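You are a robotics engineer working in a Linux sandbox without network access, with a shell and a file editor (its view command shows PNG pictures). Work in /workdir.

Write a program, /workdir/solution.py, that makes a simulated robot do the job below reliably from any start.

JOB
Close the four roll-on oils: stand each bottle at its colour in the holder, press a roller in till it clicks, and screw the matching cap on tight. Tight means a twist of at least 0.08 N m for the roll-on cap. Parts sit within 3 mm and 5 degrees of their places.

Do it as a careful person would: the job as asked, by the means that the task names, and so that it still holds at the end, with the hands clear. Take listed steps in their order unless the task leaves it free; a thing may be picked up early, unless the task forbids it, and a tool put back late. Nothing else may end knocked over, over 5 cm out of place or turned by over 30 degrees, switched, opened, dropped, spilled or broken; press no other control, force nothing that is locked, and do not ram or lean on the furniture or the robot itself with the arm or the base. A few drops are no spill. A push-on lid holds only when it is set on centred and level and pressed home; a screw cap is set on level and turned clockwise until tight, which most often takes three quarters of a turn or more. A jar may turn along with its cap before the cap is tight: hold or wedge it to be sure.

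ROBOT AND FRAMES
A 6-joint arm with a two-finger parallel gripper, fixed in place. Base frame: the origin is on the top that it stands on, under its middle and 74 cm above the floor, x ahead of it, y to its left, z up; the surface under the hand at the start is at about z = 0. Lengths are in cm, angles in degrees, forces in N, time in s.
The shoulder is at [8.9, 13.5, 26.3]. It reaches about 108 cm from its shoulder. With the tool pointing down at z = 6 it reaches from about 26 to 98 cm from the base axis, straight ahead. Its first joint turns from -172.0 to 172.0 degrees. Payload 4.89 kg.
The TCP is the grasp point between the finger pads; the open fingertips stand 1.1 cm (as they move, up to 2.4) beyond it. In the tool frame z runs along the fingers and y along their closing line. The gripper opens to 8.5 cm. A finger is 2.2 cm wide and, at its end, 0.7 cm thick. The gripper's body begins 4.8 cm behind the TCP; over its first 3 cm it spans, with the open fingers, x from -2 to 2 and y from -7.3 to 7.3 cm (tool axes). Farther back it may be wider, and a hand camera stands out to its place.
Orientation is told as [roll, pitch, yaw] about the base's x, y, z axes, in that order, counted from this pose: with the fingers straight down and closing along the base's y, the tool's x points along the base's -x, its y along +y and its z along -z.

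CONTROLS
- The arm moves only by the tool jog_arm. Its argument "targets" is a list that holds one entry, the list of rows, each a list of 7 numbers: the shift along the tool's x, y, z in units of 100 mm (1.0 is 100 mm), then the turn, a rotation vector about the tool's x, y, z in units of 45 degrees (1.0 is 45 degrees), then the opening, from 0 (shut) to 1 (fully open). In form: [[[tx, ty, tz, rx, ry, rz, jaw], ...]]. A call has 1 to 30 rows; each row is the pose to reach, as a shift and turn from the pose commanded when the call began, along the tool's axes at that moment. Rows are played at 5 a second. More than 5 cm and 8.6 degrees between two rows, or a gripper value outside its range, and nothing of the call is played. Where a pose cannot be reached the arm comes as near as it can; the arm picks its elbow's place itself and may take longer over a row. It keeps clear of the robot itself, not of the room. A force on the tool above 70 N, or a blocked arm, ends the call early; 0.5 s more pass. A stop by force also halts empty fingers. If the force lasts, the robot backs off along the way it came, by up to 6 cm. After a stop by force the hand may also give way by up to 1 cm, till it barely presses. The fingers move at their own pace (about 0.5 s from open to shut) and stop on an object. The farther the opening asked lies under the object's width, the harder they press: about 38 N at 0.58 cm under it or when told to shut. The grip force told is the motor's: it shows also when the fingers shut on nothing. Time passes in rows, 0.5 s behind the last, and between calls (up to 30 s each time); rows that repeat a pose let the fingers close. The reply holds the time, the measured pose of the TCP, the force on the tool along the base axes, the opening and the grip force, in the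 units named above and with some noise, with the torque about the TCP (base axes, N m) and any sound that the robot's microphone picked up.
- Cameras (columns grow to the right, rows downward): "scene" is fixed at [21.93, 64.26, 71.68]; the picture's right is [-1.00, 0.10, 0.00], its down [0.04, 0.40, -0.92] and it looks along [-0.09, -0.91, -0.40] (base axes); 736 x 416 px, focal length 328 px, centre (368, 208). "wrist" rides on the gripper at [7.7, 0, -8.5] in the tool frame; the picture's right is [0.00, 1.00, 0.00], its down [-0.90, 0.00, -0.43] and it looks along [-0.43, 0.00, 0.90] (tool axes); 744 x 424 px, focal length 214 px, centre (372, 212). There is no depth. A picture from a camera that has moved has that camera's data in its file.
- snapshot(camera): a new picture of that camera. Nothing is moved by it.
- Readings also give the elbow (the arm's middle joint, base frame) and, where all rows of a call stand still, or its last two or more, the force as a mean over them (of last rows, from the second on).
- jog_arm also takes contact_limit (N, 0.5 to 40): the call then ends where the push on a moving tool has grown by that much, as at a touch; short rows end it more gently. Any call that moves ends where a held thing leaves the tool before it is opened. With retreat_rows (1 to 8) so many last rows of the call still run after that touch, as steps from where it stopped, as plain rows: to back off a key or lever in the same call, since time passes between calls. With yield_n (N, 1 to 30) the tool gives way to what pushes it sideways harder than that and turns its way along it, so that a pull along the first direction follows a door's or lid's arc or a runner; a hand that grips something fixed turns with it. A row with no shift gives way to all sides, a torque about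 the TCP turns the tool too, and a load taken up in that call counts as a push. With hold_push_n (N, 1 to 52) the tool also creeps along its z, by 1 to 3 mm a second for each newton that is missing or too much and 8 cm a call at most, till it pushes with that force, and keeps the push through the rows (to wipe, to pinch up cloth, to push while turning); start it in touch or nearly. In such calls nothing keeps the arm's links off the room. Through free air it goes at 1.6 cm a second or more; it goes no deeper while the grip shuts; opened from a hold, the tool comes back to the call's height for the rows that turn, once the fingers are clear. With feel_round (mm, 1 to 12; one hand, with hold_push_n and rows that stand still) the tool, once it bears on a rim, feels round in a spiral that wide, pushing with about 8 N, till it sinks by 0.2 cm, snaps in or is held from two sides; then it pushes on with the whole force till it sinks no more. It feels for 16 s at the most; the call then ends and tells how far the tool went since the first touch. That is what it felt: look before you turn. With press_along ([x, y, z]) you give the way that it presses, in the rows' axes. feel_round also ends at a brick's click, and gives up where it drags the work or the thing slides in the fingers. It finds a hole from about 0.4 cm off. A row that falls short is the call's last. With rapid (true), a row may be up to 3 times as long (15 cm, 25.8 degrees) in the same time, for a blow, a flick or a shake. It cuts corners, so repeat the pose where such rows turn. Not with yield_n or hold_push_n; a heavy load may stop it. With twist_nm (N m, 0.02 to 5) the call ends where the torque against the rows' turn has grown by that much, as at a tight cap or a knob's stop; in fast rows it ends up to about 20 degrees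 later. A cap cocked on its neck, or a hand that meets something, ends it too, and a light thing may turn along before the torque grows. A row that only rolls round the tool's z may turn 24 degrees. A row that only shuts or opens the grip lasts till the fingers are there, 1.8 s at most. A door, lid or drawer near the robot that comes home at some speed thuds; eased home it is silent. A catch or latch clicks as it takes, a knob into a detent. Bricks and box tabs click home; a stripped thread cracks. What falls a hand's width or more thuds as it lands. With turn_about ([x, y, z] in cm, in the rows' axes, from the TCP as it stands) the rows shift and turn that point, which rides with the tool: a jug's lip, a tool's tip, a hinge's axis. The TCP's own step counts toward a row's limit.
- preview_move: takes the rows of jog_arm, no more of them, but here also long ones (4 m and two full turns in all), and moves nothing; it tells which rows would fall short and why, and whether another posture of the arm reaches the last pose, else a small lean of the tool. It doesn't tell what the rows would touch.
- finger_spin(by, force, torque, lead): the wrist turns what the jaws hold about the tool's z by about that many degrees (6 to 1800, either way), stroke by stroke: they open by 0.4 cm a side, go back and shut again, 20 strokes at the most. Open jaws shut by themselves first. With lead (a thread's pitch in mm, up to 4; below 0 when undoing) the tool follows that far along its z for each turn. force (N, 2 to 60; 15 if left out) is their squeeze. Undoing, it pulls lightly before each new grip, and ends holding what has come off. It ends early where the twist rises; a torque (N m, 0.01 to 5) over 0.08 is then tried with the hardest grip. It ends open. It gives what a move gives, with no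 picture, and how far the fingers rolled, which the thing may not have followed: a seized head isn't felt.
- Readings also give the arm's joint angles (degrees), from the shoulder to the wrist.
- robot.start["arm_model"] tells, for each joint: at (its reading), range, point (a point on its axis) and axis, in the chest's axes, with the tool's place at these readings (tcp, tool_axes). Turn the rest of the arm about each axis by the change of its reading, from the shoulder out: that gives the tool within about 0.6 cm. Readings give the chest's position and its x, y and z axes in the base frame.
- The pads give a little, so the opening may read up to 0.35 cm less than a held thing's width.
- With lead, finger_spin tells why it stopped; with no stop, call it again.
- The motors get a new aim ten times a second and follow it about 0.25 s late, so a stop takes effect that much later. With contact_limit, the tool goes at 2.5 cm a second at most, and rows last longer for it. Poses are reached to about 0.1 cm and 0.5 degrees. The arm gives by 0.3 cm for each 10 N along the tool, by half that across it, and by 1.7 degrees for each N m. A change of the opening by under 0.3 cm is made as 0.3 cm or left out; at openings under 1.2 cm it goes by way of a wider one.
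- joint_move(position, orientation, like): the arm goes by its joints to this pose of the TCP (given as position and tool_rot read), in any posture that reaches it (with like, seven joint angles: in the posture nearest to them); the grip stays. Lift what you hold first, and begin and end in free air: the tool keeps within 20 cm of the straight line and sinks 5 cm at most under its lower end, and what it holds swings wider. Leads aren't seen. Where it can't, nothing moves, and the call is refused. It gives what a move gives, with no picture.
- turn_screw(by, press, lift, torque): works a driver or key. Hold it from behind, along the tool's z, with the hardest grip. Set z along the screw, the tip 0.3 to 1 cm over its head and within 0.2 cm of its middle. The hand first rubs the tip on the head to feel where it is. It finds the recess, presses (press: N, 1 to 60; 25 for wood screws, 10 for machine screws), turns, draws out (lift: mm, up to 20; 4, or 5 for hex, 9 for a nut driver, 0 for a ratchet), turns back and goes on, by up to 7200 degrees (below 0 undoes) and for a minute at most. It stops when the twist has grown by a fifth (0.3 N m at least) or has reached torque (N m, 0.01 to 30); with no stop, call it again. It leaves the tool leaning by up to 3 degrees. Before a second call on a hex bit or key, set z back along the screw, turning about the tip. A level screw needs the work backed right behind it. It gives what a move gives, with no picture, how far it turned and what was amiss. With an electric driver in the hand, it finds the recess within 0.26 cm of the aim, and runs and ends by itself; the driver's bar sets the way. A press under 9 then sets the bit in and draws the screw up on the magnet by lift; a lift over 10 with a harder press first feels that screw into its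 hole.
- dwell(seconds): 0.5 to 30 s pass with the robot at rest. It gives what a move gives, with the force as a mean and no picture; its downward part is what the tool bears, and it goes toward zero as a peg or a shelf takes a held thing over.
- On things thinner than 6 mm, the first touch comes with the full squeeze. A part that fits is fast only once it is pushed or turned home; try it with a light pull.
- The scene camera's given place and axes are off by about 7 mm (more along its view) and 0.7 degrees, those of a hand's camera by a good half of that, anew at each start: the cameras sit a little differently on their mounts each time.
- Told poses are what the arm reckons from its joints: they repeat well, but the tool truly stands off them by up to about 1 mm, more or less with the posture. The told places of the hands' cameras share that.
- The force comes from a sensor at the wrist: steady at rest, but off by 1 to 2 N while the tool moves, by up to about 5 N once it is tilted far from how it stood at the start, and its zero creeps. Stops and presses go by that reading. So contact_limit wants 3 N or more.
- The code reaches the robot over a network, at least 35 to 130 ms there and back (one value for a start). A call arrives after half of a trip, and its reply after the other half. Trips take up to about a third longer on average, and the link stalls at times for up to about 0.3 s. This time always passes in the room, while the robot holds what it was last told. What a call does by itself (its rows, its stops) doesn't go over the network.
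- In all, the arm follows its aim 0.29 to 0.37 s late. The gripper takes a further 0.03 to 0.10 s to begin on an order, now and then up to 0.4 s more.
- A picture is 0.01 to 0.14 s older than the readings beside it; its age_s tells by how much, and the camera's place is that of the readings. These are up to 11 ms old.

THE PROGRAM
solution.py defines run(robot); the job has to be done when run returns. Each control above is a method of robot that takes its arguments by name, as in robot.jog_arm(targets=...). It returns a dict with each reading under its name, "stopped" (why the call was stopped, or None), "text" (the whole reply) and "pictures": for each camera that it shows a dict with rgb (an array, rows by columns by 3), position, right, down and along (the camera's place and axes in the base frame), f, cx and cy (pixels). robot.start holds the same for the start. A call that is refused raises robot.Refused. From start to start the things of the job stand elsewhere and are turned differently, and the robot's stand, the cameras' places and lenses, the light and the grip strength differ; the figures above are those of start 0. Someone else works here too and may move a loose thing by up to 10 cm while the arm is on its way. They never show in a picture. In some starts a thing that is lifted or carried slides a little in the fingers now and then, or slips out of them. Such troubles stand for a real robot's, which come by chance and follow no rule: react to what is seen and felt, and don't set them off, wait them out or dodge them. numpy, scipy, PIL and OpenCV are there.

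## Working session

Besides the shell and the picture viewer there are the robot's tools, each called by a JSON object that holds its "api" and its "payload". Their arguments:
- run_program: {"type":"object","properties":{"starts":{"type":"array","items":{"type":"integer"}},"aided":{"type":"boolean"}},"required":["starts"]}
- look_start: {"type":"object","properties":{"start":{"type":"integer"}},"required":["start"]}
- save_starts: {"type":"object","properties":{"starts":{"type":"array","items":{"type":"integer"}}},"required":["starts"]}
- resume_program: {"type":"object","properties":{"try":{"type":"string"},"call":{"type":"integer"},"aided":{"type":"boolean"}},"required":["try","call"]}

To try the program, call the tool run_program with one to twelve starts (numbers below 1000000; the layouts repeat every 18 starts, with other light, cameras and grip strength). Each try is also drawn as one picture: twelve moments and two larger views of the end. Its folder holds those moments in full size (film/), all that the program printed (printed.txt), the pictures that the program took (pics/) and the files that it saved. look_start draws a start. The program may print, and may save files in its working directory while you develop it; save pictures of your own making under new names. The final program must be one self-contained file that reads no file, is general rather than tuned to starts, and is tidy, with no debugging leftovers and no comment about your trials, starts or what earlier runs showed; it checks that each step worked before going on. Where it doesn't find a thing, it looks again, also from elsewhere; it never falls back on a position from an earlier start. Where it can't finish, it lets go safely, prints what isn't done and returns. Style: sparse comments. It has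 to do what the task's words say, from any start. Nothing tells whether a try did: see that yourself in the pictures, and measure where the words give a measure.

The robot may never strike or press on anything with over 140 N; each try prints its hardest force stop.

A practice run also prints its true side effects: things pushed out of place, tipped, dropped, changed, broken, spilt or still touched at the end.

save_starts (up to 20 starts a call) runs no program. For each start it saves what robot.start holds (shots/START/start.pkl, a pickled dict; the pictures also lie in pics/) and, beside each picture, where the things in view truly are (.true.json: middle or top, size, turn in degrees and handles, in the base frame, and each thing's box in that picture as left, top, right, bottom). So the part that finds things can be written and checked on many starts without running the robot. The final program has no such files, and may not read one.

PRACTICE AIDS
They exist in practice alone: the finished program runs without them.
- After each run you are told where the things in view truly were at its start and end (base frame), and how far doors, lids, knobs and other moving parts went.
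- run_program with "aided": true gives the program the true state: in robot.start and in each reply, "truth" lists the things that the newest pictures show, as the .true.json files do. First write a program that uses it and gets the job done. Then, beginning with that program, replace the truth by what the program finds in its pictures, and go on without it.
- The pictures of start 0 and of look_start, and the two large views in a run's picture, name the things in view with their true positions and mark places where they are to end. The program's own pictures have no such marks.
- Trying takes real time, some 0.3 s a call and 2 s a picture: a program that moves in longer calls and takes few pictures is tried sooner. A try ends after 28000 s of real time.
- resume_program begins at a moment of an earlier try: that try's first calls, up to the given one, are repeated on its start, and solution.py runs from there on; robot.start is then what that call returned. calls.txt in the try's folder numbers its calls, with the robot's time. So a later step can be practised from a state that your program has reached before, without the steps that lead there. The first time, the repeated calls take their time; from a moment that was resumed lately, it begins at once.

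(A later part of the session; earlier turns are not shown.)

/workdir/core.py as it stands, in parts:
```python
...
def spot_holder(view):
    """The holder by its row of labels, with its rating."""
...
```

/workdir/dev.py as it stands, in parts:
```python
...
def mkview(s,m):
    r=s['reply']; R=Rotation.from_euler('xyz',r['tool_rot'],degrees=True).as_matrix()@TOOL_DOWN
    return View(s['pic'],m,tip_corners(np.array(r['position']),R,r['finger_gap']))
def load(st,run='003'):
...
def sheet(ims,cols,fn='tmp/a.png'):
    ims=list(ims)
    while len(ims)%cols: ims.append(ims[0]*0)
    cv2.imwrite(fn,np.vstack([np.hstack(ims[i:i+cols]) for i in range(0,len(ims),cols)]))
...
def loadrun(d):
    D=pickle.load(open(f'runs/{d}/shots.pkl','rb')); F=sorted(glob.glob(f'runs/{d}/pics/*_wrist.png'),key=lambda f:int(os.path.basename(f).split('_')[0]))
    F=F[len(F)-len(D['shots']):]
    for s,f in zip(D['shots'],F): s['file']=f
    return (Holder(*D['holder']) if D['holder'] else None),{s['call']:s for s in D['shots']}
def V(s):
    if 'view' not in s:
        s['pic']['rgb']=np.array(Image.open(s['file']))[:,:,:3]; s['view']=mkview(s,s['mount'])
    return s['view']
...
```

{"api": "run_program", "payload": {"starts": [0,1,3,4,13,14], "aided": true}}

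```text
start 0: the program ran to its end; ended at 1533 s after 999 calls; force stops 0; side effects: none; picture: runs/010_start0/film.png
truly, at the start (base frame, cm): roll-on bottle middle [73.0, -23.1, 3.5], turned 2.0 degrees; roll-on bottle middle [54.5, -30.7, 3.5], turned -56.0 degrees; roll-on bottle middle [55.4, -15.6, 3.5], turned -126.0 degrees; roll-on bottle middle [65.9, -22.0, 3.5], turned -7.0 degrees; roller fitment middle [32.0, -17.0, 0.7], turned -9.0 degrees; roll-on cap middle [40.7, -8.4, 1.2], turned -151.0 degrees; roller fitment middle [40.9, -3.0, 0.7], turned 172.0 degrees; roll-on cap middle [55.0, -7.1, 1.2], turned 79.0 degrees; roller fitment middle [34.6, -4.3, 0.7], turned 115.0 degrees; roll-on cap middle [48.5, -14.8, 1.2], turned 72.0 degrees; roller fitment middle [37.7, -34.8, 0.8], turned -119.0 degrees; roll-on cap middle [46.9, -4.4, 1.2], turned -180.0 degrees
truly, at the end (base frame, cm): roll-on bottle middle [54.3, -24.0, 4.1], turned -89.0 degrees; roll-on bottle middle [48.1, -24.0, 4.1], turned -90.0 degrees; roll-on bottle middle [41.9, -24.0, 4.1], turned 180.0 degrees; roll-on bottle middle [35.7, -24.0, 4.1], turned -90.0 degrees; roll-on cap middle [54.3, -24.0, 7.9], turned -136.0 degrees; roller fitment middle [48.1, -24.0, 8.0], turned 72.0 degrees; roll-on cap middle [55.0, -7.1, 1.2], turned 79.0 degrees; roll-on cap middle [41.9, -24.0, 7.9], turned -43.0 degrees; roll-on cap middle [35.7, -24.0, 7.9], turned 135.0 degrees; roll-on leaflet middle [43.5, -49.8, 13.3], turned 180.0 degrees; roller block middle [20.5, -27.0, 0.9], turned 180.0 degrees
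.01 0.21 0.05] tilt 180
    > close_on green cap[69.01 -21.11 1.65] y-55 t180 r0.93 Grip(0,50,1.4)
      gap 2.28 force 37.6 load green cap[-0.01 0.00 2.41] y0 t130 r0.93
    = True
  > put green cap[68.96 -21.07 1.20] y-55 t90 r0.93
    #956 jog_arm {'contact_limit': 3.0} [68.03, -19.81, 3.15] [1.0, -1.6, 2.2] 2.28 stopped in row 7: the force on the tool changed by as much as was aske []
  > pick green cap[68.96 -21.07 1.20] y-55 t90 r0.93 Grip(0,55,1.4)
    > hover green cap[68.96 -21.07 1.20] y-55 t90 r0.93 Grip(0,55,1.4)
      #962 look 
      = green cap[68.94 -21.35 1.20] y-55 t90 r0.87 TRUE-est [0.06 0.25 -0.10] tilt 90
    > close_on green cap[68.94 -21.35 1.20] y-55 t90 r0.87 Grip(0,55,1.4)
      gap 2.28 force 30.8 load green cap[-0.27 0.00 1.90] y0 t35 r0.87
    = True
  > put green cap[68.90 -21.29 1.65] y-56 t0 r0.87
    #970 jog_arm {'contact_limit': 3.0} [68.25, -20.18, 3.26] [0.9, -1.5, 1.7] 2.28 stopped in row 7: the force on the tool changed by as much as was aske []
  > pick green cap[68.90 -21.29 1.65] y-56 t0 r0.87 Grip(25,0,1.4)
    > hover green cap[68.90 -21.29 1.65] y-56 t0 r0.87 Grip(25,0,1.4)
      #975 look 
      = green cap[68.94 -21.48 1.65] y-56 t0 r0.98 TRUE-est [0.06 0.18 0.05] tilt 0
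    > close_on green cap[68.94 -21.48 1.65] y-56 t0 r0.98 Grip(25,0,1.4)
      gap 2.28 force 30.5 load green cap[0.03 -0.00 2.05] y0 t-0 r0.98
    = True
  > insert green
    #983 look held green cap[41.91 -24.14 12.23] y-90 t0 r0.98 TRUE-est [-0.01 0.04 0.07] tilt 1
    > aim view green
      = [41.85 -24.13 0.00]
    > line_up [41.85 -24.13 0.00] 9.45 -90.53
      foot [41.91 -24.16 9.48] lean 0.10
    > line_up [41.85 -24.13 0.00] 8.00 -90.53
      foot [41.87 -24.09 7.98] lean 0.10
    #992 jog_arm {'contact_limit': 4.0} [41.86, -24.1, 10.38] [0.1, 0.1, 1.3] 2.28 stopped in row 7: the force on the tool changed by as much as was aske []
    foot [41.86 -24.07 6.68] lean 0.10
  > screw_cap
    #993 jog_arm {'hold_push_n': 4} [41.87, -24.11, 10.38] [0.3, 0.5, 3.7] 2.28 None ['mean force: [0.09, 0.37, 3.13]']
    #994 finger_spin {'by': 540, 'force': 15, 'torque': 0.12, 'lead': 2.5} [41.91, -24.14, 9.88] [0.7, 0.6, 0.6] 3.5 the twist at the wrist rose to the torque asked for ['mean force: [0.6, 0.42, 0.77]', 'fingers rolled: 492.0', 'strokes: 6']
  > inspect cap green
    #998 look 
    = green cap[41.87 -24.09 7.99] y-1 t0 r0.70 TRUE-est [0.03 0.09 -0.09] tilt 0
END {'bottle': 4, 'roller': 3, 'cap': 3} time 1532.6 cpu 22 calls 999 pics 101

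start 1: the program ran to its end; ended at 697 s after 577 calls; force stops 0; side effects: none; picture: runs/010_start1/film.png
truly, at the start (base frame, cm): roll-on bottle middle [58.8, -20.0, 3.5], turned -101.0 degrees; roll-on bottle middle [50.0, -37.4, 3.5], turned -169.0 degrees; roll-on bottle middle [54.5, -39.3, 3.5], turned 20.0 degrees; roll-on bottle middle [72.2, -31.4, 3.5], turned -121.0 degrees; roller fitment middle [36.8, -34.8, 0.7], turned -139.0 degrees; roll-on cap middle [43.4, -19.6, 1.2], turned 156.0 degrees; roller fitment middle [27.5, -22.1, 0.7], turned -86.0 degrees; roll-on cap middle [56.4, -14.6, 1.2], turned -12.0 degrees; roller fitment middle [21.7, -22.8, 0.7], turned -80.0 degrees; roll-on cap middle [31.1, -14.1, 1.2], turned 2.0 degrees; roller fitment middle [41.9, -39.8, 0.7], turned -73.0 degrees; roll-on cap middle [44.4, -11.7, 1.2], turned 21.0 degrees; roll-on leaflet middle [41.3, -54.0, 13.3], turned 178.0 degrees
truly, at the end (base frame, cm): roll-on bottle middle [58.1, -28.0, 3.5], turned -131.0 degrees; roll-on bottle middle [43.1, -29.0, 4.1], turned 88.0 degrees; roll-on bottle middle [53.0, -21.3, 3.5], turned 50.0 degrees; roll-on bottle middle [72.0, -31.5, 3.5], turned -122.0 degrees; roller fitment middle [36.8, -34.8, 0.7], turned -139.0 degrees; roll-on cap middle [43.4, -19.6, 1.2], turned 156.0 degrees; roller fitment middle [27.5, -22.1, 0.7], turned -86.0 degrees; roll-on cap middle [56.4, -14.6, 1.2], turned -12.0 degrees; roller fitment middle [21.7, -22.8, 0.7], turned -80.0 degrees; roll-on cap middle [31.1, -14.1, 1.2], turned 2.0 degrees; roller fitment middle [41.9, -39.8, 0.7], turned -73.0 degrees; roll-on cap middle [44.4, -11.7, 1.2], turned 21.0 degrees; roll-on leaflet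 middle [41.3, -54.0, 13.3], turned 178.0 degrees
t [58.22 -28.59 3.50] 14 (0, 40, -40)
    #476 look 
  > look_at [58.22 -28.59 3.50] 20 (100, 140, 60)
    #479 look 
  > look_at [58.22 -28.59 3.50] 14 (-100, -60, -140)
    #482 look 
  > look_at [69.59 -32.87 0.00] 16 (0, 40, -40)
    #485 look 
  > look_at [56.98 -15.82 0.00] 16 (0, 40, -40)
    #488 look 
  > look_at [32.25 -12.12 0.00] 16 (0, 40, -40)
    #491 look 
  > look_at [13.22 -24.43 0.00] 16 (0, 40, -40)
    #494 look 
  > look_at [28.99 -33.87 0.00] 16 (60, 100, 20)
    #497 look 
  > look_at [48.77 -36.83 0.00] 16 (60, 100, 20)
    #500 look 
  > look_at [83.23 -22.78 0.00] 16 (0, 40, -40)
    #503 look 
  > look_at [79.98 -44.54 0.00] 16 (0, 40, -40)
    #506 look 
  > look_at [68.79 -4.44 0.00] 16 (0, 40, -40)
    #509 look 
  > look_at [44.36 1.24 0.00] 16 (0, 40, -40)
    #512 look 
  > look_at [18.45 -2.97 0.00] 16 (0, 40, -40)
  > look_at [8.48 -35.86 0.00] 16 (-60, -20, -100)
    #515 look 
  > look_at [38.88 -35.35 0.00] 16 (-90, -50, -130)
    #518 look 
  > look_at [40.81 -22.50 0.00] 16 (120, 160, 80)
  > look_at [63.56 -46.12 0.00] 16 (-60, -20, -100)
    #521 look 
Trying again: no bottle for the pink oil is to be seen.
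> recover
> fit bottle pink
  > inspect bottle pink
    #526 look 
  > look_at [58.22 -28.59 3.50] 14 (0, 40, -40)
    #529 look 
  > look_at [58.22 -28.59 3.50] 20 (100, 140, 60)
    #532 look 
  > look_at [58.22 -28.59 3.50] 14 (-100, -60, -140)
    #535 look 
  > look_at [69.59 -32.87 0.00] 16 (0, 40, -40)
    #538 look 
  > look_at [56.98 -15.82 0.00] 16 (0, 40, -40)
    #541 look 
  > look_at [32.25 -12.12 0.00] 16 (0, 40, -40)
    #544 look 
  > look_at [13.22 -24.43 0.00] 16 (0, 40, -40)
    #547 look 
  > look_at [28.99 -33.87 0.00] 16 (60, 100, 20)
    #550 look 
  > look_at [48.77 -36.83 0.00] 16 (60, 100, 20)
    #553 look 
  > look_at [83.23 -22.78 0.00] 16 (0, 40, -40)
    #556 look 
  > look_at [79.98 -44.54 0.00] 16 (0, 40, -40)
    #559 look 
  > look_at [68.79 -4.44 0.00] 16 (0, 40, -40)
    #562 look 
  > look_at [44.36 1.24 0.00] 16 (0, 40, -40)
    #565 look 
  > look_at [18.45 -2.97 0.00] 16 (0, 40, -40)
  > look_at [8.48 -35.86 0.00] 16 (-60, -20, -100)
    #568 look 
  > look_at [38.88 -35.35 0.00] 16 (-90, -50, -130)
    #571 look 
  > look_at [40.81 -22.50 0.00] 16 (120, 160, 80)
  > look_at [63.56 -46.12 0.00] 16 (-60, -20, -100)
    #574 look 
Trying again: no bottle for the pink oil is to be seen.
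> recover
END {'bottle': 0, 'roller': 0, 'cap': 0} time 696.5 cpu 23 calls 577 pics 92

start 3: the program ran to its end; ended at 1354 s after 1000 calls; force stops 0; side effects: none; picture: runs/010_start3/film.png
truly, at the start (base frame, cm): roll-on bottle middle [82.8, -43.0, 3.5], turned 96.0 degrees; roll-on bottle middle [72.7, -47.2, 3.5], turned -31.0 degrees; roll-on bottle middle [72.2, -28.3, 3.5], turned -123.0 degrees; roll-on bottle middle [74.4, -34.8, 3.5], turned 169.0 degrees; roller fitment middle [36.1, -8.9, 0.7], turned -10.0 degrees; roll-on cap middle [38.0, -21.4, 1.2], turned 140.0 degrees; roller fitment middle [32.2, -38.7, 0.8], turned -147.0 degrees; roll-on cap middle [58.8, -19.9, 1.2], turned -39.0 degrees; roller fitment middle [18.2, -32.5, 0.7], turned 54.0 degrees; roll-on cap middle [47.0, -14.5, 1.2], turned 129.0 degrees; roller fitment middle [28.7, -16.5, 0.7], turned -169.0 degrees; roll-on cap middle [59.6, -13.4, 1.2], turned 78.0 degrees; roller block middle [25.5, -32.0, 0.9], turned 180.0 degrees
truly, at the end (base frame, cm): roll-on bottle middle [59.3, -29.0, 4.1], turned -1.0 degrees; roll-on bottle middle [53.1, -29.0, 4.1], turned -90.0 degrees; roll-on bottle middle [46.9, -29.0, 4.1], turned 179.0 degrees; roll-on bottle middle [40.7, -29.0, 4.1], turned 91.0 degrees; roll-on cap middle [38.0, -21.4, 1.2], turned 140.0 degrees; roller fitment middle [32.4, -38.6, 0.8], turned -146.0 degrees; roll-on cap middle [53.1, -29.0, 7.9], turned -49.0 degrees; roll-on cap middle [46.9, -29.0, 7.9], turned -102.0 degrees; roll-on cap middle [40.7, -29.0, 7.9], turned -105.0 degrees; roll-on leaflet middle [45.5, -56.0, 13.3], turned 180.0 degrees; roller block middle [25.5, -32.0, 0.9], turned 180.0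 degrees
look 
      = pink cap[56.30 -16.64 1.20] y-8 t90 r0.79 TRUE-est [-0.10 0.14 -0.10] tilt 90
    > close_on pink cap[56.30 -16.64 1.20] y-8 t90 r0.79 Grip(0,55,1.4)
      gap 2.28 force 31.0 load pink cap[-0.26 0.00 1.86] y0 t35 r0.79
    = True
  > put pink cap[56.26 -16.67 1.65] y-8 t0 r0.79
    #967 jog_arm {'contact_limit': 3.0} [54.98, -16.47, 3.12] [0.5, 0.5, 2.2] 2.28 stopped in row 7: the force on the tool changed by as much as was aske []
  > pick pink cap[56.26 -16.67 1.65] y-8 t0 r0.79 Grip(-25,0,1.4)
    > hover pink cap[56.26 -16.67 1.65] y-8 t0 r0.79 Grip(-25,0,1.4)
      #973 look 
      = pink cap[56.29 -16.66 1.65] y-8 t0 r0.97 TRUE-est [0.01 -0.04 0.05] tilt 0
    > close_on pink cap[56.29 -16.66 1.65] y-8 t0 r0.97 Grip(-25,0,1.4)
      gap 2.33 force 30.0 load pink cap[0.02 -0.00 2.03] y0 t-0 r0.97
    = True
  > insert pink
    #981 look held pink cap[53.06 -28.96 12.32] y-91 t0 r0.97 TRUE-est [0.04 -0.04 -0.02] tilt 1
    > aim view pink
      = [53.05 -28.89 0.00]
    > line_up [53.05 -28.89 0.00] 9.45 -90.90
      foot [52.96 -28.95 9.48] lean -0.10
    > line_up [53.05 -28.89 0.00] 8.00 -90.90
      foot [53.04 -28.85 7.95] lean 0.20
    #990 jog_arm {'contact_limit': 4.0} [53.11, -28.88, 11.41] [-0.4, -0.1, 0.9] 2.33 stopped in row 4: the force on the tool changed by as much as was aske []
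    #991 jog_arm {'hold_push_n': 8, 'feel_round': 3} [53.15, -28.95, 10.38] [-0.1, 0.0, 1.0] 2.33 stopped in row 10: it sank and bears again, or is held from two sides; ['mean force: [-0.59, -0.24, 7.35]', 'the tool went since the first touch: [0.04, -0.04, -1.03]']
    #992 jog_arm {'hold_push_n': 1.5} [53.15, -28.96, 10.38] [0.0, 0.3, 0.6] 2.33 None ['mean force: [-0.13, 0.36, 1.29]']
    #993 jog_arm {'contact_limit': 4.0} [53.15, -28.97, 10.37] [-0.1, -0.1, 0.9] 2.33 stopped in row 2: the force on the tool changed by as much as was aske []
    foot [53.14 -28.91 6.69] lean 0.60
  > screw_cap
    #994 jog_arm {'hold_push_n': 4} [53.11, -28.96, 10.37] [-0.6, 0.6, 3.0] 2.33 None ['mean force: [-0.92, 0.44, 3.26]']
    #995 finger_spin {'by': 540, 'force': 15, 'torque': 0.12, 'lead': 2.5} [53.1, -29.0, 9.96] [0.1, 0.3, 0.2] 3.53 the twist at the wrist rose to the torque asked for ['mean force: [0.15, 0.28, 0.03]', 'fingers rolled: 489.0', 'strokes: 6']
  > inspect cap pink
    #999 look 
    = pink cap[53.12 -28.96 7.84] y-1 t0 r0.56 TRUE-est [-0.02 -0.04 0.06] tilt 0
END {'bottle': 3, 'roller': 3, 'cap': 3} time 1353.8 cpu 55 calls 1000 pics 148

start 4: the program ran to its end; ended at 1149 s after 803 calls; force stops 0; side effects: none; picture: runs/010_start4/film.png
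truly, at the start (base frame, cm): roll-on bottle middle [66.3, -28.6, 3.5], turned 70.0 degrees; roll-on bottle middle [75.0, -32.1, 3.5], turned 2.0 degrees; roll-on bottle middle [71.9, -18.5, 3.5], turned 10.0 degrees; roll-on bottle middle [75.6, -27.4, 3.5], turned 73.0 degrees; roller fitment middle [24.3, -14.7, 0.7], turned -60.0 degrees; roll-on cap middle [45.9, -20.1, 1.2], turned 16.0 degrees; roller fitment middle [14.2, -31.0, 0.7], turned 71.0 degrees; roll-on cap middle [61.3, -9.2, 1.2], turned 67.0 degrees; roller fitment middle [34.1, -23.5, 0.7], turned 23.0 degrees; roll-on cap middle [46.1, -12.0, 1.2], turned 21.0 degrees; roller fitment middle [20.1, -39.0, 0.7], turned 91.0 degrees; roll-on cap middle [58.2, -15.8, 1.2], turned -159.0 degrees
truly, at the end (base frame, cm): roll-on bottle middle [54.3, -29.0, 4.1], turned 2.0 degrees; roll-on bottle middle [48.1, -29.0, 4.1], turned 0.0 degrees; roll-on bottle middle [41.9, -29.0, 4.1], turned -90.0 degrees; roll-on bottle middle [35.7, -29.0, 4.1], turned 1.0 degrees; roll-on cap middle [54.3, -29.0, 7.9], turned -62.0 degrees; roll-on cap middle [48.1, -29.0, 7.9], turned -132.0 degrees; roll-on cap middle [41.9, -29.0, 7.9], turned 134.0 degrees; roll-on cap middle [35.7, -29.0, 7.9], turned -77.0 degrees; roll-on leaflet middle [51.0, -51.3, 13.3], turned -178.0 degrees; roller block middle [21.4, -25.5, 0.9], turned 169.0 degrees
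5.81 -20.11 1.20] y196 t90 r0.95 Grip(15,0,1.4)
      gap 2.36 force 28.1 load purple cap[0.00 -0.00 1.38] y0 t90 r0.95
    = True
  > set_aside
    > put purple cap[47.93 -13.44 1.20] y-36 t90 r0.95
      #763 jog_arm {'contact_limit': 3.0} [47.97, -13.46, 2.59] [-0.6, 1.2, -0.7] 2.36 stopped in row 7: the force on the tool changed by as much as was aske []
  > pick purple cap[47.93 -13.44 1.20] y-36 t90 r0.95 Grip(0,55,1.4)
    > hover purple cap[47.93 -13.44 1.20] y-36 t90 r0.95 Grip(0,55,1.4)
      #769 look 
      = purple cap[47.53 -13.76 1.20] y-35 t90 r0.79 TRUE-est [-0.03 -0.04 0.00] tilt 90
    > close_on purple cap[47.53 -13.76 1.20] y-35 t90 r0.79 Grip(0,55,1.4)
      gap 2.36 force 28.7 load purple cap[-0.25 0.00 1.94] y0 t35 r0.79
    = True
  > put purple cap[47.39 -13.67 1.65] y-35 t0 r0.79
    #777 jog_arm {'contact_limit': 3.0} [46.34, -12.95, 3.06] [-2.5, -0.2, -0.5] 2.36 stopped in row 7: the force on the tool changed by as much as was aske []
  > pick purple cap[47.39 -13.67 1.65] y-35 t0 r0.79 Grip(-1,0,1.4)
    > hover purple cap[47.39 -13.67 1.65] y-35 t0 r0.79 Grip(-1,0,1.4)
      #782 look 
      = purple cap[47.39 -13.70 1.65] y-35 t0 r0.95 TRUE-est [0.01 -0.10 0.05] tilt 0
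    > close_on purple cap[47.39 -13.70 1.65] y-35 t0 r0.95 Grip(-1,0,1.4)
      gap 2.36 force 27.9 load purple cap[0.04 -0.00 2.02] y0 t-0 r0.95
    = True
  > insert purple
    #790 look held purple cap[54.27 -28.93 12.38] y-90 t0 r0.95 TRUE-est [0.03 -0.07 0.02] tilt 0
    > aim view purple
      = [54.23 -28.94 0.00]
    > line_up [54.23 -28.94 0.00] 9.45 -90.03
      foot [54.27 -28.94 9.40] lean -0.20
    > line_up [54.23 -28.94 0.00] 8.00 -90.03
      foot [54.22 -28.96 8.04] lean 0.10
    #796 jog_arm {'contact_limit': 4.0} [54.23, -28.97, 10.38] [-1.6, 1.2, -0.4] 2.36 stopped in row 7: the force on the tool changed by as much as was aske []
    foot [54.23 -28.93 6.71] lean 0.10
  > screw_cap
    #797 jog_arm {'hold_push_n': 4} [54.26, -28.99, 10.38] [-1.5, 1.8, 4.3] 2.36 None ['mean force: [-1.63, 1.77, 3.91]']
    #798 finger_spin {'by': 540, 'force': 15, 'torque': 0.12, 'lead': 2.5} [54.3, -29.0, 10.13] [-0.7, 0.8, -1.1] 3.57 the twist at the wrist rose to the torque asked for ['mean force: [-0.68, 0.58, -1.08]', 'fingers rolled: 489.0', 'strokes: 6']
  > inspect cap purple
    #802 look 
    = purple cap[54.23 -28.94 7.96] y-0 t0 r0.70 TRUE-est [0.07 -0.06 -0.06] tilt 0
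END {'bottle': 4, 'roller': 4, 'cap': 4} time 1149.2 cpu 23 calls 803 pics 89

start 13: the program ran to its end; ended at 1305 s after 654 calls; force stops 0; side effects: none; picture: runs/010_start13/film.png
truly, at the start (base frame, cm): roll-on bottle middle [35.0, -66.5, 3.5], turned -45.0 degrees; roll-on bottle middle [11.3, -67.4, 3.5], turned -169.0 degrees; roll-on bottle middle [23.1, -71.7, 3.5], turned 90.0 degrees; roll-on bottle middle [14.2, -79.9, 3.5], turned 15.0 degrees; roller fitment middle [34.0, -24.4, 0.7], turned -141.0 degrees; roll-on cap middle [29.3, -30.4, 1.2], turned -37.0 degrees; roller fitment middle [28.0, -36.2, 0.7], turned 176.0 degrees; roll-on cap middle [44.8, -46.0, 1.2], turned -31.0 degrees; roller fitment middle [37.6, -38.6, 0.7], turned 46.0 degrees; roll-on cap middle [35.5, -43.6, 1.2], turned -93.0 degrees; roller fitment middle [12.4, -52.4, 0.7], turned 1.0 degrees; roll-on cap middle [32.9, -49.8, 1.2], turned 123.0 degrees; roller block middle [17.8, -25.3, 0.9], turned 90.0 degrees; roll-on leaflet middle [-5.4, -57.3, 13.3], turned 92.0 degrees
truly, at the end (base frame, cm): roll-on bottle middle [21.0, -59.3, 4.1], turned -180.0 degrees; roll-on bottle middle [21.0, -53.1, 4.1], turned 89.0 degrees; roll-on bottle middle [21.0, -46.9, 4.1], turned 1.0 degrees; roll-on bottle middle [21.0, -40.7, 4.1], turned -90.0 degrees; roll-on cap middle [21.0, -59.3, 7.9], turned -166.0 degrees; roll-on cap middle [21.0, -53.1, 7.9], turned -167.0 degrees; roll-on cap middle [21.0, -46.9, 7.9], turned 167.0 degrees; roll-on cap middle [21.0, -40.7, 7.9], turned 161.0 degrees; roll-on leaflet middle [-5.4, -57.3, 13.3], turned 92.0 degrees; roller block middle [17.8, -25.3, 0.9], turned 90.0 degrees
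ntact_limit': 3.0} [36.64, -37.12, 3.19] [-0.1, -0.5, 2.2] 2.28 stopped in row 7: the force on the tool changed by as much as was aske []
  > pick green cap[36.59 -38.31 1.65] y-93 t0 r0.89 Grip(26,0,1.4)
    > hover green cap[36.59 -38.31 1.65] y-93 t0 r0.89 Grip(26,0,1.4)
      #618 look 
      = green cap[36.52 -38.53 1.65] y-93 t0 r0.96 TRUE-est [-0.02 0.13 -0.05] tilt 0
    > close_on green cap[36.52 -38.53 1.65] y-93 t0 r0.96 Grip(26,0,1.4)
      gap 2.28 force 34.3 load green cap[-0.01 0.00 2.07] y0 t-0 r0.96
    = True
  > insert green
    #626 look held green cap[21.03 -47.01 12.40] y-181 t-0 r0.96 TRUE-est [0.17 0.01 0.10] tilt 1
    > aim view green
      = [21.05 -46.93 0.00]
    > line_up [21.05 -46.93 0.00] 9.45 -180.83
      foot [21.13 -46.90 9.42] lean 0.10
    > line_up [21.05 -46.93 0.00] 8.00 -180.83
      foot [21.03 -46.92 8.01] lean 0.20
    #635 jog_arm {'contact_limit': 4.0} [20.98, -46.95, 10.38] [-1.6, -1.6, 1.5] 2.28 stopped in row 7: the force on the tool changed by as much as was aske []
    foot [20.96 -46.93 6.66] lean -0.00
  > screw_cap
    #636 jog_arm {'hold_push_n': 4} [20.97, -46.96, 10.37] [-1.6, -1.2, 3.3] 2.28 None ['mean force: [-1.7, -1.3, 3.09]']
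    #637 finger_spin {'by': 540, 'force': 15, 'torque': 0.12, 'lead': 2.5} [20.99, -46.89, 9.91] [-0.9, -1.5, 1.3] 3.49 the twist at the wrist rose to the torque asked for ['mean force: [-0.9, -1.63, 1.38]', 'fingers rolled: 487.0', 'strokes: 5']
  > inspect cap green
    #641 look 
    = green cap[21.06 -46.99 8.03] y-91 t0 r0.51 TRUE-est [-0.06 0.09 -0.13] tilt 0
> fit cap purple
  > inspect cap purple
    #644 look 
    = purple cap[20.89 -59.38 7.69] y-91 t0 r0.40 TRUE-est [0.11 0.08 0.21] tilt 0
  > retake purple cap[20.89 -59.38 7.69] y-91 t0 r0.40
    > close_on purple cap[20.89 -59.38 7.69] y-91 t0 r0.40 Grip(-90,0,1.4)
      gap 2.28 force 34.2 load purple cap[-0.03 -0.00 2.09] y0 t-0 r0.40
  > screw_cap
    #648 jog_arm {'hold_push_n': 4} [20.91, -59.41, 9.77] [-1.9, -0.2, 4.1] 2.28 None ['mean force: [-1.88, -0.35, 3.79]']
    #649 finger_spin {'by': 540, 'force': 15, 'torque': 0.12, 'lead': 2.5} [20.93, -59.38, 9.75] [-1.9, -1.2, 1.2] 3.51 the twist at the wrist rose to the torque asked for ['mean force: [-1.87, -1.15, 1.17]', 'fingers rolled: 1.0', 'strokes: 2']
  > inspect cap purple
    #653 look 
    = purple cap[20.89 -59.38 7.76] y-91 t0 r0.46 TRUE-est [0.11 0.08 0.14] tilt 0
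END {'bottle': 4, 'roller': 4, 'cap': 4} time 1304.4 cpu 13 calls 654 pics 66

start 14: the program ran to its end; ended at 1226 s after 725 calls; force stops 0; side effects: none; picture: runs/010_start14/film.png
truly, at the start (base frame, cm): roll-on bottle middle [80.1, -13.6, 3.5], turned -90.0 degrees; roll-on bottle middle [69.1, -30.4, 3.5], turned 113.0 degrees; roll-on bottle middle [78.3, -21.4, 3.5], turned 139.0 degrees; roll-on bottle middle [86.0, -35.4, 3.5], turned -133.0 degrees; roller fitment middle [49.8, -28.7, 0.7], turned -156.0 degrees; roll-on cap middle [41.2, -6.0, 1.2], turned 25.0 degrees; roller fitment middle [39.8, -32.9, 0.7], turned -97.0 degrees; roll-on cap middle [70.4, -17.9, 1.2], turned 22.0 degrees; roller fitment middle [31.1, -38.9, 0.7], turned -24.0 degrees; roll-on cap middle [38.8, -16.3, 1.2], turned 165.0 degrees; roller fitment middle [17.6, -25.3, 0.7], turned 142.0 degrees; roll-on cap middle [62.4, -11.6, 1.2], turned -11.0 degrees
truly, at the end (base frame, cm): roll-on bottle middle [64.3, -24.0, 4.1], turned -178.0 degrees; roll-on bottle middle [58.1, -24.0, 4.1], turned 91.0 degrees; roll-on bottle middle [51.9, -24.0, 4.1], turned 90.0 degrees; roll-on bottle middle [45.7, -24.0, 4.1], turned -179.0 degrees; roll-on cap middle [64.3, -24.0, 7.9], turned -92.0 degrees; roll-on cap middle [58.1, -24.0, 7.9], turned -91.0 degrees; roll-on cap middle [51.9, -24.0, 7.9], turned -93.0 degrees; roll-on cap middle [45.7, -24.0, 7.9], turned 13.0 degrees; roll-on leaflet middle [55.3, -46.9, 13.3], turned 178.0 degrees; roller block middle [30.5, -27.0, 0.9], turned 180.0 degrees
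7.97, -24.32, 11.39] [0.4, 0.6, 2.9] 2.36 None ['mean force: [0.48, 0.81, 2.7]']
    #692 jog_arm {'contact_limit': 4.0} [57.97, -24.32, 11.39] [0.5, 0.6, 1.4] 2.36 stopped in row 3: the force on the tool changed by as much as was aske []
    #693 jog_arm {'hold_push_n': 8, 'feel_round': 3} [57.93, -24.15, 11.37] [0.0, -1.3, 7.4] 2.36 None ['mean force: [1.16, 0.8, 8.28]', 'the tool went since the first touch: [-0.01, 0.18, 0.0]']
    #694 jog_arm {'hold_push_n': 1.5} [57.93, -24.07, 11.38] [-0.1, -0.3, 3.1] 2.36 None ['mean force: [0.23, -0.85, 3.07]']
    #695 jog_arm {'contact_limit': 4.0} [57.92, -24.1, 11.38] [0.6, -0.5, 2.0] 2.36 stopped in row 3: the force on the tool changed by as much as was aske []
Trying again: the pink cap does not go in.
> recover
  > set_aside
    > put pink cap[58.00 -14.63 1.65] y-30 t0 r0.96
      #699 jog_arm {'contact_limit': 3.0} [57.98, -14.61, 3.72] [0.4, 0.0, 1.2] 2.36 stopped in row 7: the force on the tool changed by as much as was aske []
> fit cap pink
  > pick pink cap[58.00 -14.63 1.65] y-30 t0 r0.96 Grip(0,0,1.4)
    > hover pink cap[58.00 -14.63 1.65] y-30 t0 r0.96 Grip(0,0,1.4)
      #704 look 
      = pink cap[57.84 -14.61 1.65] y-30 t0 r0.98 TRUE-est [0.06 0.11 0.05] tilt 0
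    > close_on pink cap[57.84 -14.61 1.65] y-30 t0 r0.98 Grip(0,0,1.4)
      gap 2.36 force 28.8 load pink cap[0.01 0.00 2.03] y0 t0 r0.98
    = True
  > insert pink
    #712 look held pink cap[58.03 -24.18 12.33] y-90 t-0 r0.98 TRUE-est [-0.03 0.08 0.07] tilt 0
    > aim view pink
      = [58.01 -24.10 0.00]
    > line_up [58.01 -24.10 0.00] 9.45 -90.33
      foot [57.96 -24.05 9.39] lean -0.20
    > line_up [58.01 -24.10 0.00] 8.00 -90.33
      foot [58.01 -24.09 8.07] lean -0.20
    #718 jog_arm {'contact_limit': 4.0} [58.03, -24.09, 10.39] [0.4, -0.1, 1.9] 2.36 stopped in row 7: the force on the tool changed by as much as was aske []
    foot [58.03 -24.09 6.71] lean -0.20
  > screw_cap
    #719 jog_arm {'hold_push_n': 4} [58.05, -24.1, 10.38] [0.2, 0.3, 3.8] 2.36 None ['mean force: [0.17, 0.19, 3.35]']
    #720 finger_spin {'by': 540, 'force': 15, 'torque': 0.12, 'lead': 2.5} [58.08, -23.93, 9.9] [0.1, 0.0, 0.9] 3.56 the twist at the wrist rose to the torque asked for ['mean force: [0.08, 0.07, 0.61]', 'fingers rolled: 496.0', 'strokes: 6']
  > inspect cap pink
    #724 look 
    = pink cap[58.05 -24.13 7.87] y-0 t0 r0.50 TRUE-est [0.05 0.13 0.03] tilt 0
END {'bottle': 4, 'roller': 4, 'cap': 4} time 1225.5 cpu 18 calls 725 pics 73
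```

```bash
cd /workdir; for s in 0 1 3 4 13 14; do echo "== $s"; grep -n "Trying\|Traceback" runs/010_start$s/printed.txt | cut -c1-120 | sed 's/Trying again: //' | awk -F: '{n[$2]++; l[$2]=l[$2]" "$1} END{for(k in n) print n[k],k,"@"l[k]}' | cut -c1-160; grep -c preview runs/010_start$s/printed.txt; grep "inspect" -A2 runs/010_start$s/printed.txt | grep "^    = " | awk '{for(i=1;i<=NF;i++) if($i ~ /^r[01]\./) printf "%s ", $i}'; echo; done
```

```text
== 0
1 no roller for the pink oil is to be seen. @ 523
1 the roller of the pink oil does not sit right. @ 281
4 the orange cap does not go in. @ 618 646 674 702
4 the roller did not click. @ 339 353 367 537
141
r0.65 r0.72 r0.64 r0.82 r0.72 r0.65 r0.97 r0.66 r0.66 r0.82 r0.72 r0.64 r0.68 r0.70 
== 1
5 the fingers met something on their way down to the green bottle. @ 58 102 196 262 278
2 the fingers met something on their way down to the pink bottle. @ 66 90
3 the purple bottle does not go in. @ 133 231 305
1 the green bottle does not go in. @ 185
1 the bottle of the pink oil does not sit right. @ 162
6 the fingers met something on their way down to the orange bottle. @ 42 74 110 208 250 270
3 the fingers met something on their way down to the purple bottle. @ 50 82 242
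3 no bottle for the pink oil is to be seen. @ 467 506 545
120

== 3
3 no way to put the roller down. @ 506 599 653
5 no bottle for the purple oil is to be seen. @ 275 315 355 395 435
1 the bottle of the purple oil does not sit right. @ 118
216
r0.72 r0.59 r0.67 r0.63 r0.63 r0.73 r0.67 r0.56 r0.56 
== 4
1 no bottle for the green oil is to be seen. @ 259
1 no way to put the roller down. @ 351
2 the bottle of the green oil does not sit right. @ 65 270
149
r0.80 r0.75 r0.73 r0.62 r0.63 r0.59 r0.73 r0.68 r0.74 r0.72 r0.72 r0.68 r0.51 r0.70 
== 13
1 the purple bottle does not go in. @ 119
1 the cap of the purple oil does not sit right. @ 424
24
r0.79 r0.73 r0.59 r0.46 r0.53 r0.47 r0.64 r0.49 r0.65 r0.60 r0.51 r0.40 r0.46 
== 14
1 the cap for the orange oil won't stand up. @ 527
1 the pink cap does not go in. @ 624
58
r0.72 r0.66 r0.59 r0.68 r0.74 r0.79 r0.69 r0.76 r0.58 r0.67 r0.71 r0.50 
```

```bash
cd /workdir && sed -n 14,62p runs/010_start1/printed.txt | cut -c1-230
```

```text
    #22 look 
  > look_at [69.59 -32.87 0.00] 16 (0, 40, -40)
    #25 look 
  > look_at [56.98 -15.82 0.00] 16 (0, 40, -40)
    #28 look 
Holder(x=np.float64(39.920691413036245), y=np.float64(-28.430239179279464), yaw=np.float64(-8.509923565797466), colours=('orange', 'green', 'pink', 'purple')) [0.46 -0.24 1.45 -0.10 -3.94 7.65] (array([ 38.26911735, -44.60390614, 
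orange cap[45.68 -12.67 1.20] y12 t90 r0.96
green cap[32.12 -13.11 1.20] y-7 t90 r0.78
purple cap[43.44 -20.33 1.20] y147 t90 r0.70
roller[27.40 -20.49 0.75] y200 t97 r0.58
roller[27.36 -23.79 0.75] y201 t97 r0.61
roller[21.53 -23.57 0.75] y339 t97 r0.59
orange bottle[69.86 -33.48 3.50] y50 t0 r0.95
green bottle[51.12 -38.62 3.50] y11 t0 r0.89
pink cap[56.70 -14.45 1.20] y160 t90 r0.98
pink bottle[46.95 -36.00 3.50] y2 t0 r0.92
purple bottle[58.29 -20.14 3.50] y72 t0 r0.89
roller[38.57 -37.18 0.75] y345 t97 r0.82
> fit bottle orange
  > pick orange bottle[69.86 -33.48 3.50] y50 t0 r0.95 Grip(270,0,1.4)
    > hover orange bottle[69.86 -33.48 3.50] y50 t0 r0.95 Grip(270,0,1.4)
      #31 look 
    = False
  > pick orange bottle[72.04 -32.15 3.50] y51 t0 r0.87 Grip(270,0,1.4)
    > hover orange bottle[72.04 -32.15 3.50] y51 t0 r0.87 Grip(270,0,1.4)
      #34 look 
      = orange bottle[71.87 -31.83 3.50] y50 t0 r0.94 TRUE-est [0.33 0.43 0.00] tilt 0
    #36 jog_arm {'contact_limit': 6.0} [71.91, -31.91, 7.74] [1.0, 0.3, 0.0] 3.85 stopped in row 8: the force on the tool changed by as much as was aske []
Trying again: the fingers met something on their way down to the orange bottle.
> recover
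> fit bottle purple
  > pick purple bottle[58.29 -20.14 3.50] y72 t0 r0.89 Grip(270,0,1.4)
    > hover purple bottle[58.29 -20.14 3.50] y72 t0 r0.89 Grip(270,0,1.4)
      #41 look 
      = purple bottle[58.66 -20.61 3.50] y71 t0 r0.90 TRUE-est [0.14 0.61 0.00] tilt 0
    #43 jog_arm {'contact_limit': 6.0} [58.68, -20.62, 7.83] [0.1, 0.1, 1.1] 3.85 stopped in row 8: the force on the tool changed by as much as was aske []
Trying again: the fingers met something on their way down to the purple bottle.
> recover
> fit bottle green
  > pick green bottle[53.36 -37.30 3.50] y14 t0 r0.62 Grip(270,0,1.4)
    > hover green bottle[53.36 -37.30 3.50] y14 t0 r0.62 Grip(270,0,1.4)
      #48 look 
      = green bottle[53.54 -39.43 3.50] y11 t0 r0.86 TRUE-est [0.96 0.13 0.00] tilt 0
    #50 jog_arm {'contact_limit': 6.0} [53.6, -39.48, 7.87] [0.4, 0.4, 1.1] 3.85 stopped in row 8: the force on the tool changed by as much as was aske []
Trying again: the fingers met something on their way down to the green bottle.
> recover
> fit bottle pink
  > pick pink bottle[49.36 -36.90 3.50] y2 t0 r0.87 Grip(0,0,1.4)
    > hover pink bottle[49.36 -36.90 3.50] y2 t0 r0.87 Grip(0,0,1.4)
```

```bash
cd /workdir && sed -n 1,14p runs/010_start1/printed.txt | cut -c1-200; cat runs/010_start*/printed.txt | grep preview | sed 's/.*(row [0-9]*: //' | sed 's/[-0-9.]\+/N/g' | cut -c1-70 | sort | uniq -c | sort -rn | head; cat runs/010_start*/printed.txt | grep preview | grep -o "joint [0-9]" | sort | uniq -c; grep -n -B2 -A3 preview runs/010_start0/printed.txt | sed -n 1,40p | cut -c1-200
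```

```text
#4 look 
> survey view
  > look_at [61.88 -22.04 0.00] 22
    #7 look 
  > look_at [37.87 -20.07 0.00] 22
    #10 look 
  > look_at [15.88 -22.10 0.00] 22
    #13 look 
  > look_at [39.88 -27.57 0.00] 11.50 (np.float64(57.053953521724), np.float64(77.053953521724), n
    #16 look 
  > look_at [39.88 -27.57 0.00] 11.50 (np.float64(-32.946046478276), np.float64(-12.94604647827600
    #19 look 
  > look_at [39.88 -27.57 0.00] 11.50 (np.float64(-122.946046478276), np.float64(-102.946046478276
    #22 look 
    697 joint N at its end (N is at the shoulder); short by N cm and N degrees
      8 the arm would meet the robot's body; short by N cm and N degrees; anot
      3 the arm would meet the robot's body; short by N cm and N degrees; no c
     10 joint 3
    687 joint 6
162-  > pick roller[40.94 -3.22 0.75] y464 t97 r0.69 Grip(0,0,1.4)
163-    > hover roller[40.94 -3.22 0.75] y464 t97 r0.69 Grip(0,0,1.4)
164:      #175 preview would fall short: row 6, 7 (row 6: joint 6 at its end (1 is at the shoulder); short by 0.9 cm and 51.0 degrees; another posture of the arm reaches the
165:      #176 preview would fall short: row 7, 8 (row 7: joint 6 at its end (1 is at the shoulder); short by 0.9 cm and 51.0 degrees; another posture of the arm reaches the
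166:      #177 preview would fall short: row 7, 8 (row 7: joint 6 at its end (1 is at the shoulder); short by 1.2 cm and 51.0 degrees; another posture of the arm reaches the
167-    = False
168-  > pick roller[37.63 -34.83 0.75] y162 t97 r0.87 Grip(0,0,1.4)
169-    > hover roller[37.63 -34.83 0.75] y162 t97 r0.87 Grip(0,0,1.4)
--
208-  > pick roller[40.94 -3.22 0.75] y464 t97 r0.69 Grip(0,0,1.4)
209-    > hover roller[40.94 -3.22 0.75] y464 t97 r0.69 Grip(0,0,1.4)
210:      #229 preview would fall short: row 6, 7 (row 6: joint 6 at its end (1 is at the shoulder); short by 0.8 cm and 51.0 degrees; another posture of the arm reaches the
211:      #230 preview would fall short: row 7, 8 (row 7: joint 6 at its end (1 is at the shoulder); short by 0.9 cm and 51.0 degrees; another posture of the arm reaches the
212:      #231 preview would fall short: row 7, 8 (row 7: joint 6 at its end (1 is at the shoulder); short by 1.2 cm and 51.0 degrees; another posture of the arm reaches the
213-    = False
214-  > pick roller[40.94 -3.22 0.75] y464 t97 r0.69 Grip(180,0,1.4)
215-    > hover roller[40.94 -3.22 0.75] y464 t97 r0.69 Grip(180,0,1.4)
--
221-  > set_aside
222-    > put roller[69.00 -20.84 0.75] y-55 t97 r0.89
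223:      #239 preview would fall short: row 7, 8 (row 7: joint 6 at its end (1 is at the shoulder); short by 0.5 cm and 30.0 degrees; another posture of the arm reaches the
224:      #240 preview would fall short: row 7, 8 (row 7: joint 6 at its end (1 is at the shoulder); short by 0.3 cm and 30.0 degrees; another posture of the arm reaches the
225:      #241 preview would fall short: row 7, 8 (row 7: joint 6 at its end (1 is at the shoulder); short by 0.1 cm and 30.0 degrees; another posture of the arm reaches the
226-    > put roller[57.06 -14.73 0.75] y-6 t97 r0.89
227-  > pick roller[57.06 -14.73 0.75] y-6 t97 r0.89 Grip(0,60,1.4)
228-    > hover roller[57.06 -14.73 0.75] y-6 t97 r0.89 Grip(0,60,1.4)
229:      #248 preview would fall short: row 6, 7 (row 6: joint 6 at its end (1 is at the shoulder); short by 0.2 cm and 159.0 degrees; another posture of the arm reaches th
230:      #249 preview would fall short: row 7, 8 (row 7: joint 6 at its end (1 is at the shoulder); short by 1.1 cm and 159.0 degrees; another posture of the arm reaches th
231:      #250 preview would fall short: row 7, 8 (row 7: joint 6 at its end (1 is at the shoulder); short by 2.4 cm and 160.0 degrees; another posture of the arm reaches th
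232-    = False
233-  > pick roller[57.06 -14.73 0.75] y-6 t97 r0.89 Grip(0,0,1.4)
234-    > hover roller[57.06 -14.73 0.75] y-6 t97 r0.89 Grip(0,0,1.4)
235:      #251 preview would fall short: row 6, 7 (row 6: joint 6 at its end (1 is at the shoulder); short by 0.1 cm and 159.0 degrees; another posture of the arm reaches th
236:      #252 preview would fall short: row 7, 8 (row 7: joint 6 at its end (1 is at the shoulder); short by 1.3 cm and 159.0 degrees; another posture of the arm reaches th
237:      #253 preview would fall short: row 7, 8 (row 7: joint 6 at its end (1 is at the shoulder); short by 2.6 cm and 160.0 degrees; another posture of the arm reaches th
238-    = False
239-  > pick roller[57.06 -14.73 0.75] y-6 t97 r0.89 Grip(180,0,1.4)
240-    > hover roller[57.06 -14.73 0.75] y-6 t97 r0.89 Grip(180,0,1.4)
--
246-  > set_aside
```

```bash
cd /workdir && cat > t17.py <<'E'
from dev import *
h,S=loadrun('010_start1'); L=list(S.values())
ims=[]
for s in L[:7]:
    V(s); im=s['pic']['rgb'][:,:,::-1].copy(); cv2.putText(im,str(s['call'])+' '+str(s['reply']['position'])+str(s['reply']['tool_rot']),(5,20),0,.6,(0,255,255),1); ims.append(cv2.resize(im,None,fx=.66,fy=.66))
sheet(ims,3)
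print(spot_holder(mkview(L[0],np.zeros(6))))
E
python t17.py
```

```text
(np.float64(1.0), Holder(x=np.float64(39.8832042192719), y=np.float64(-28.068503682640298), yaw=0.0655171710233499, colours=('orange', 'green', 'pink', 'purple')))
```

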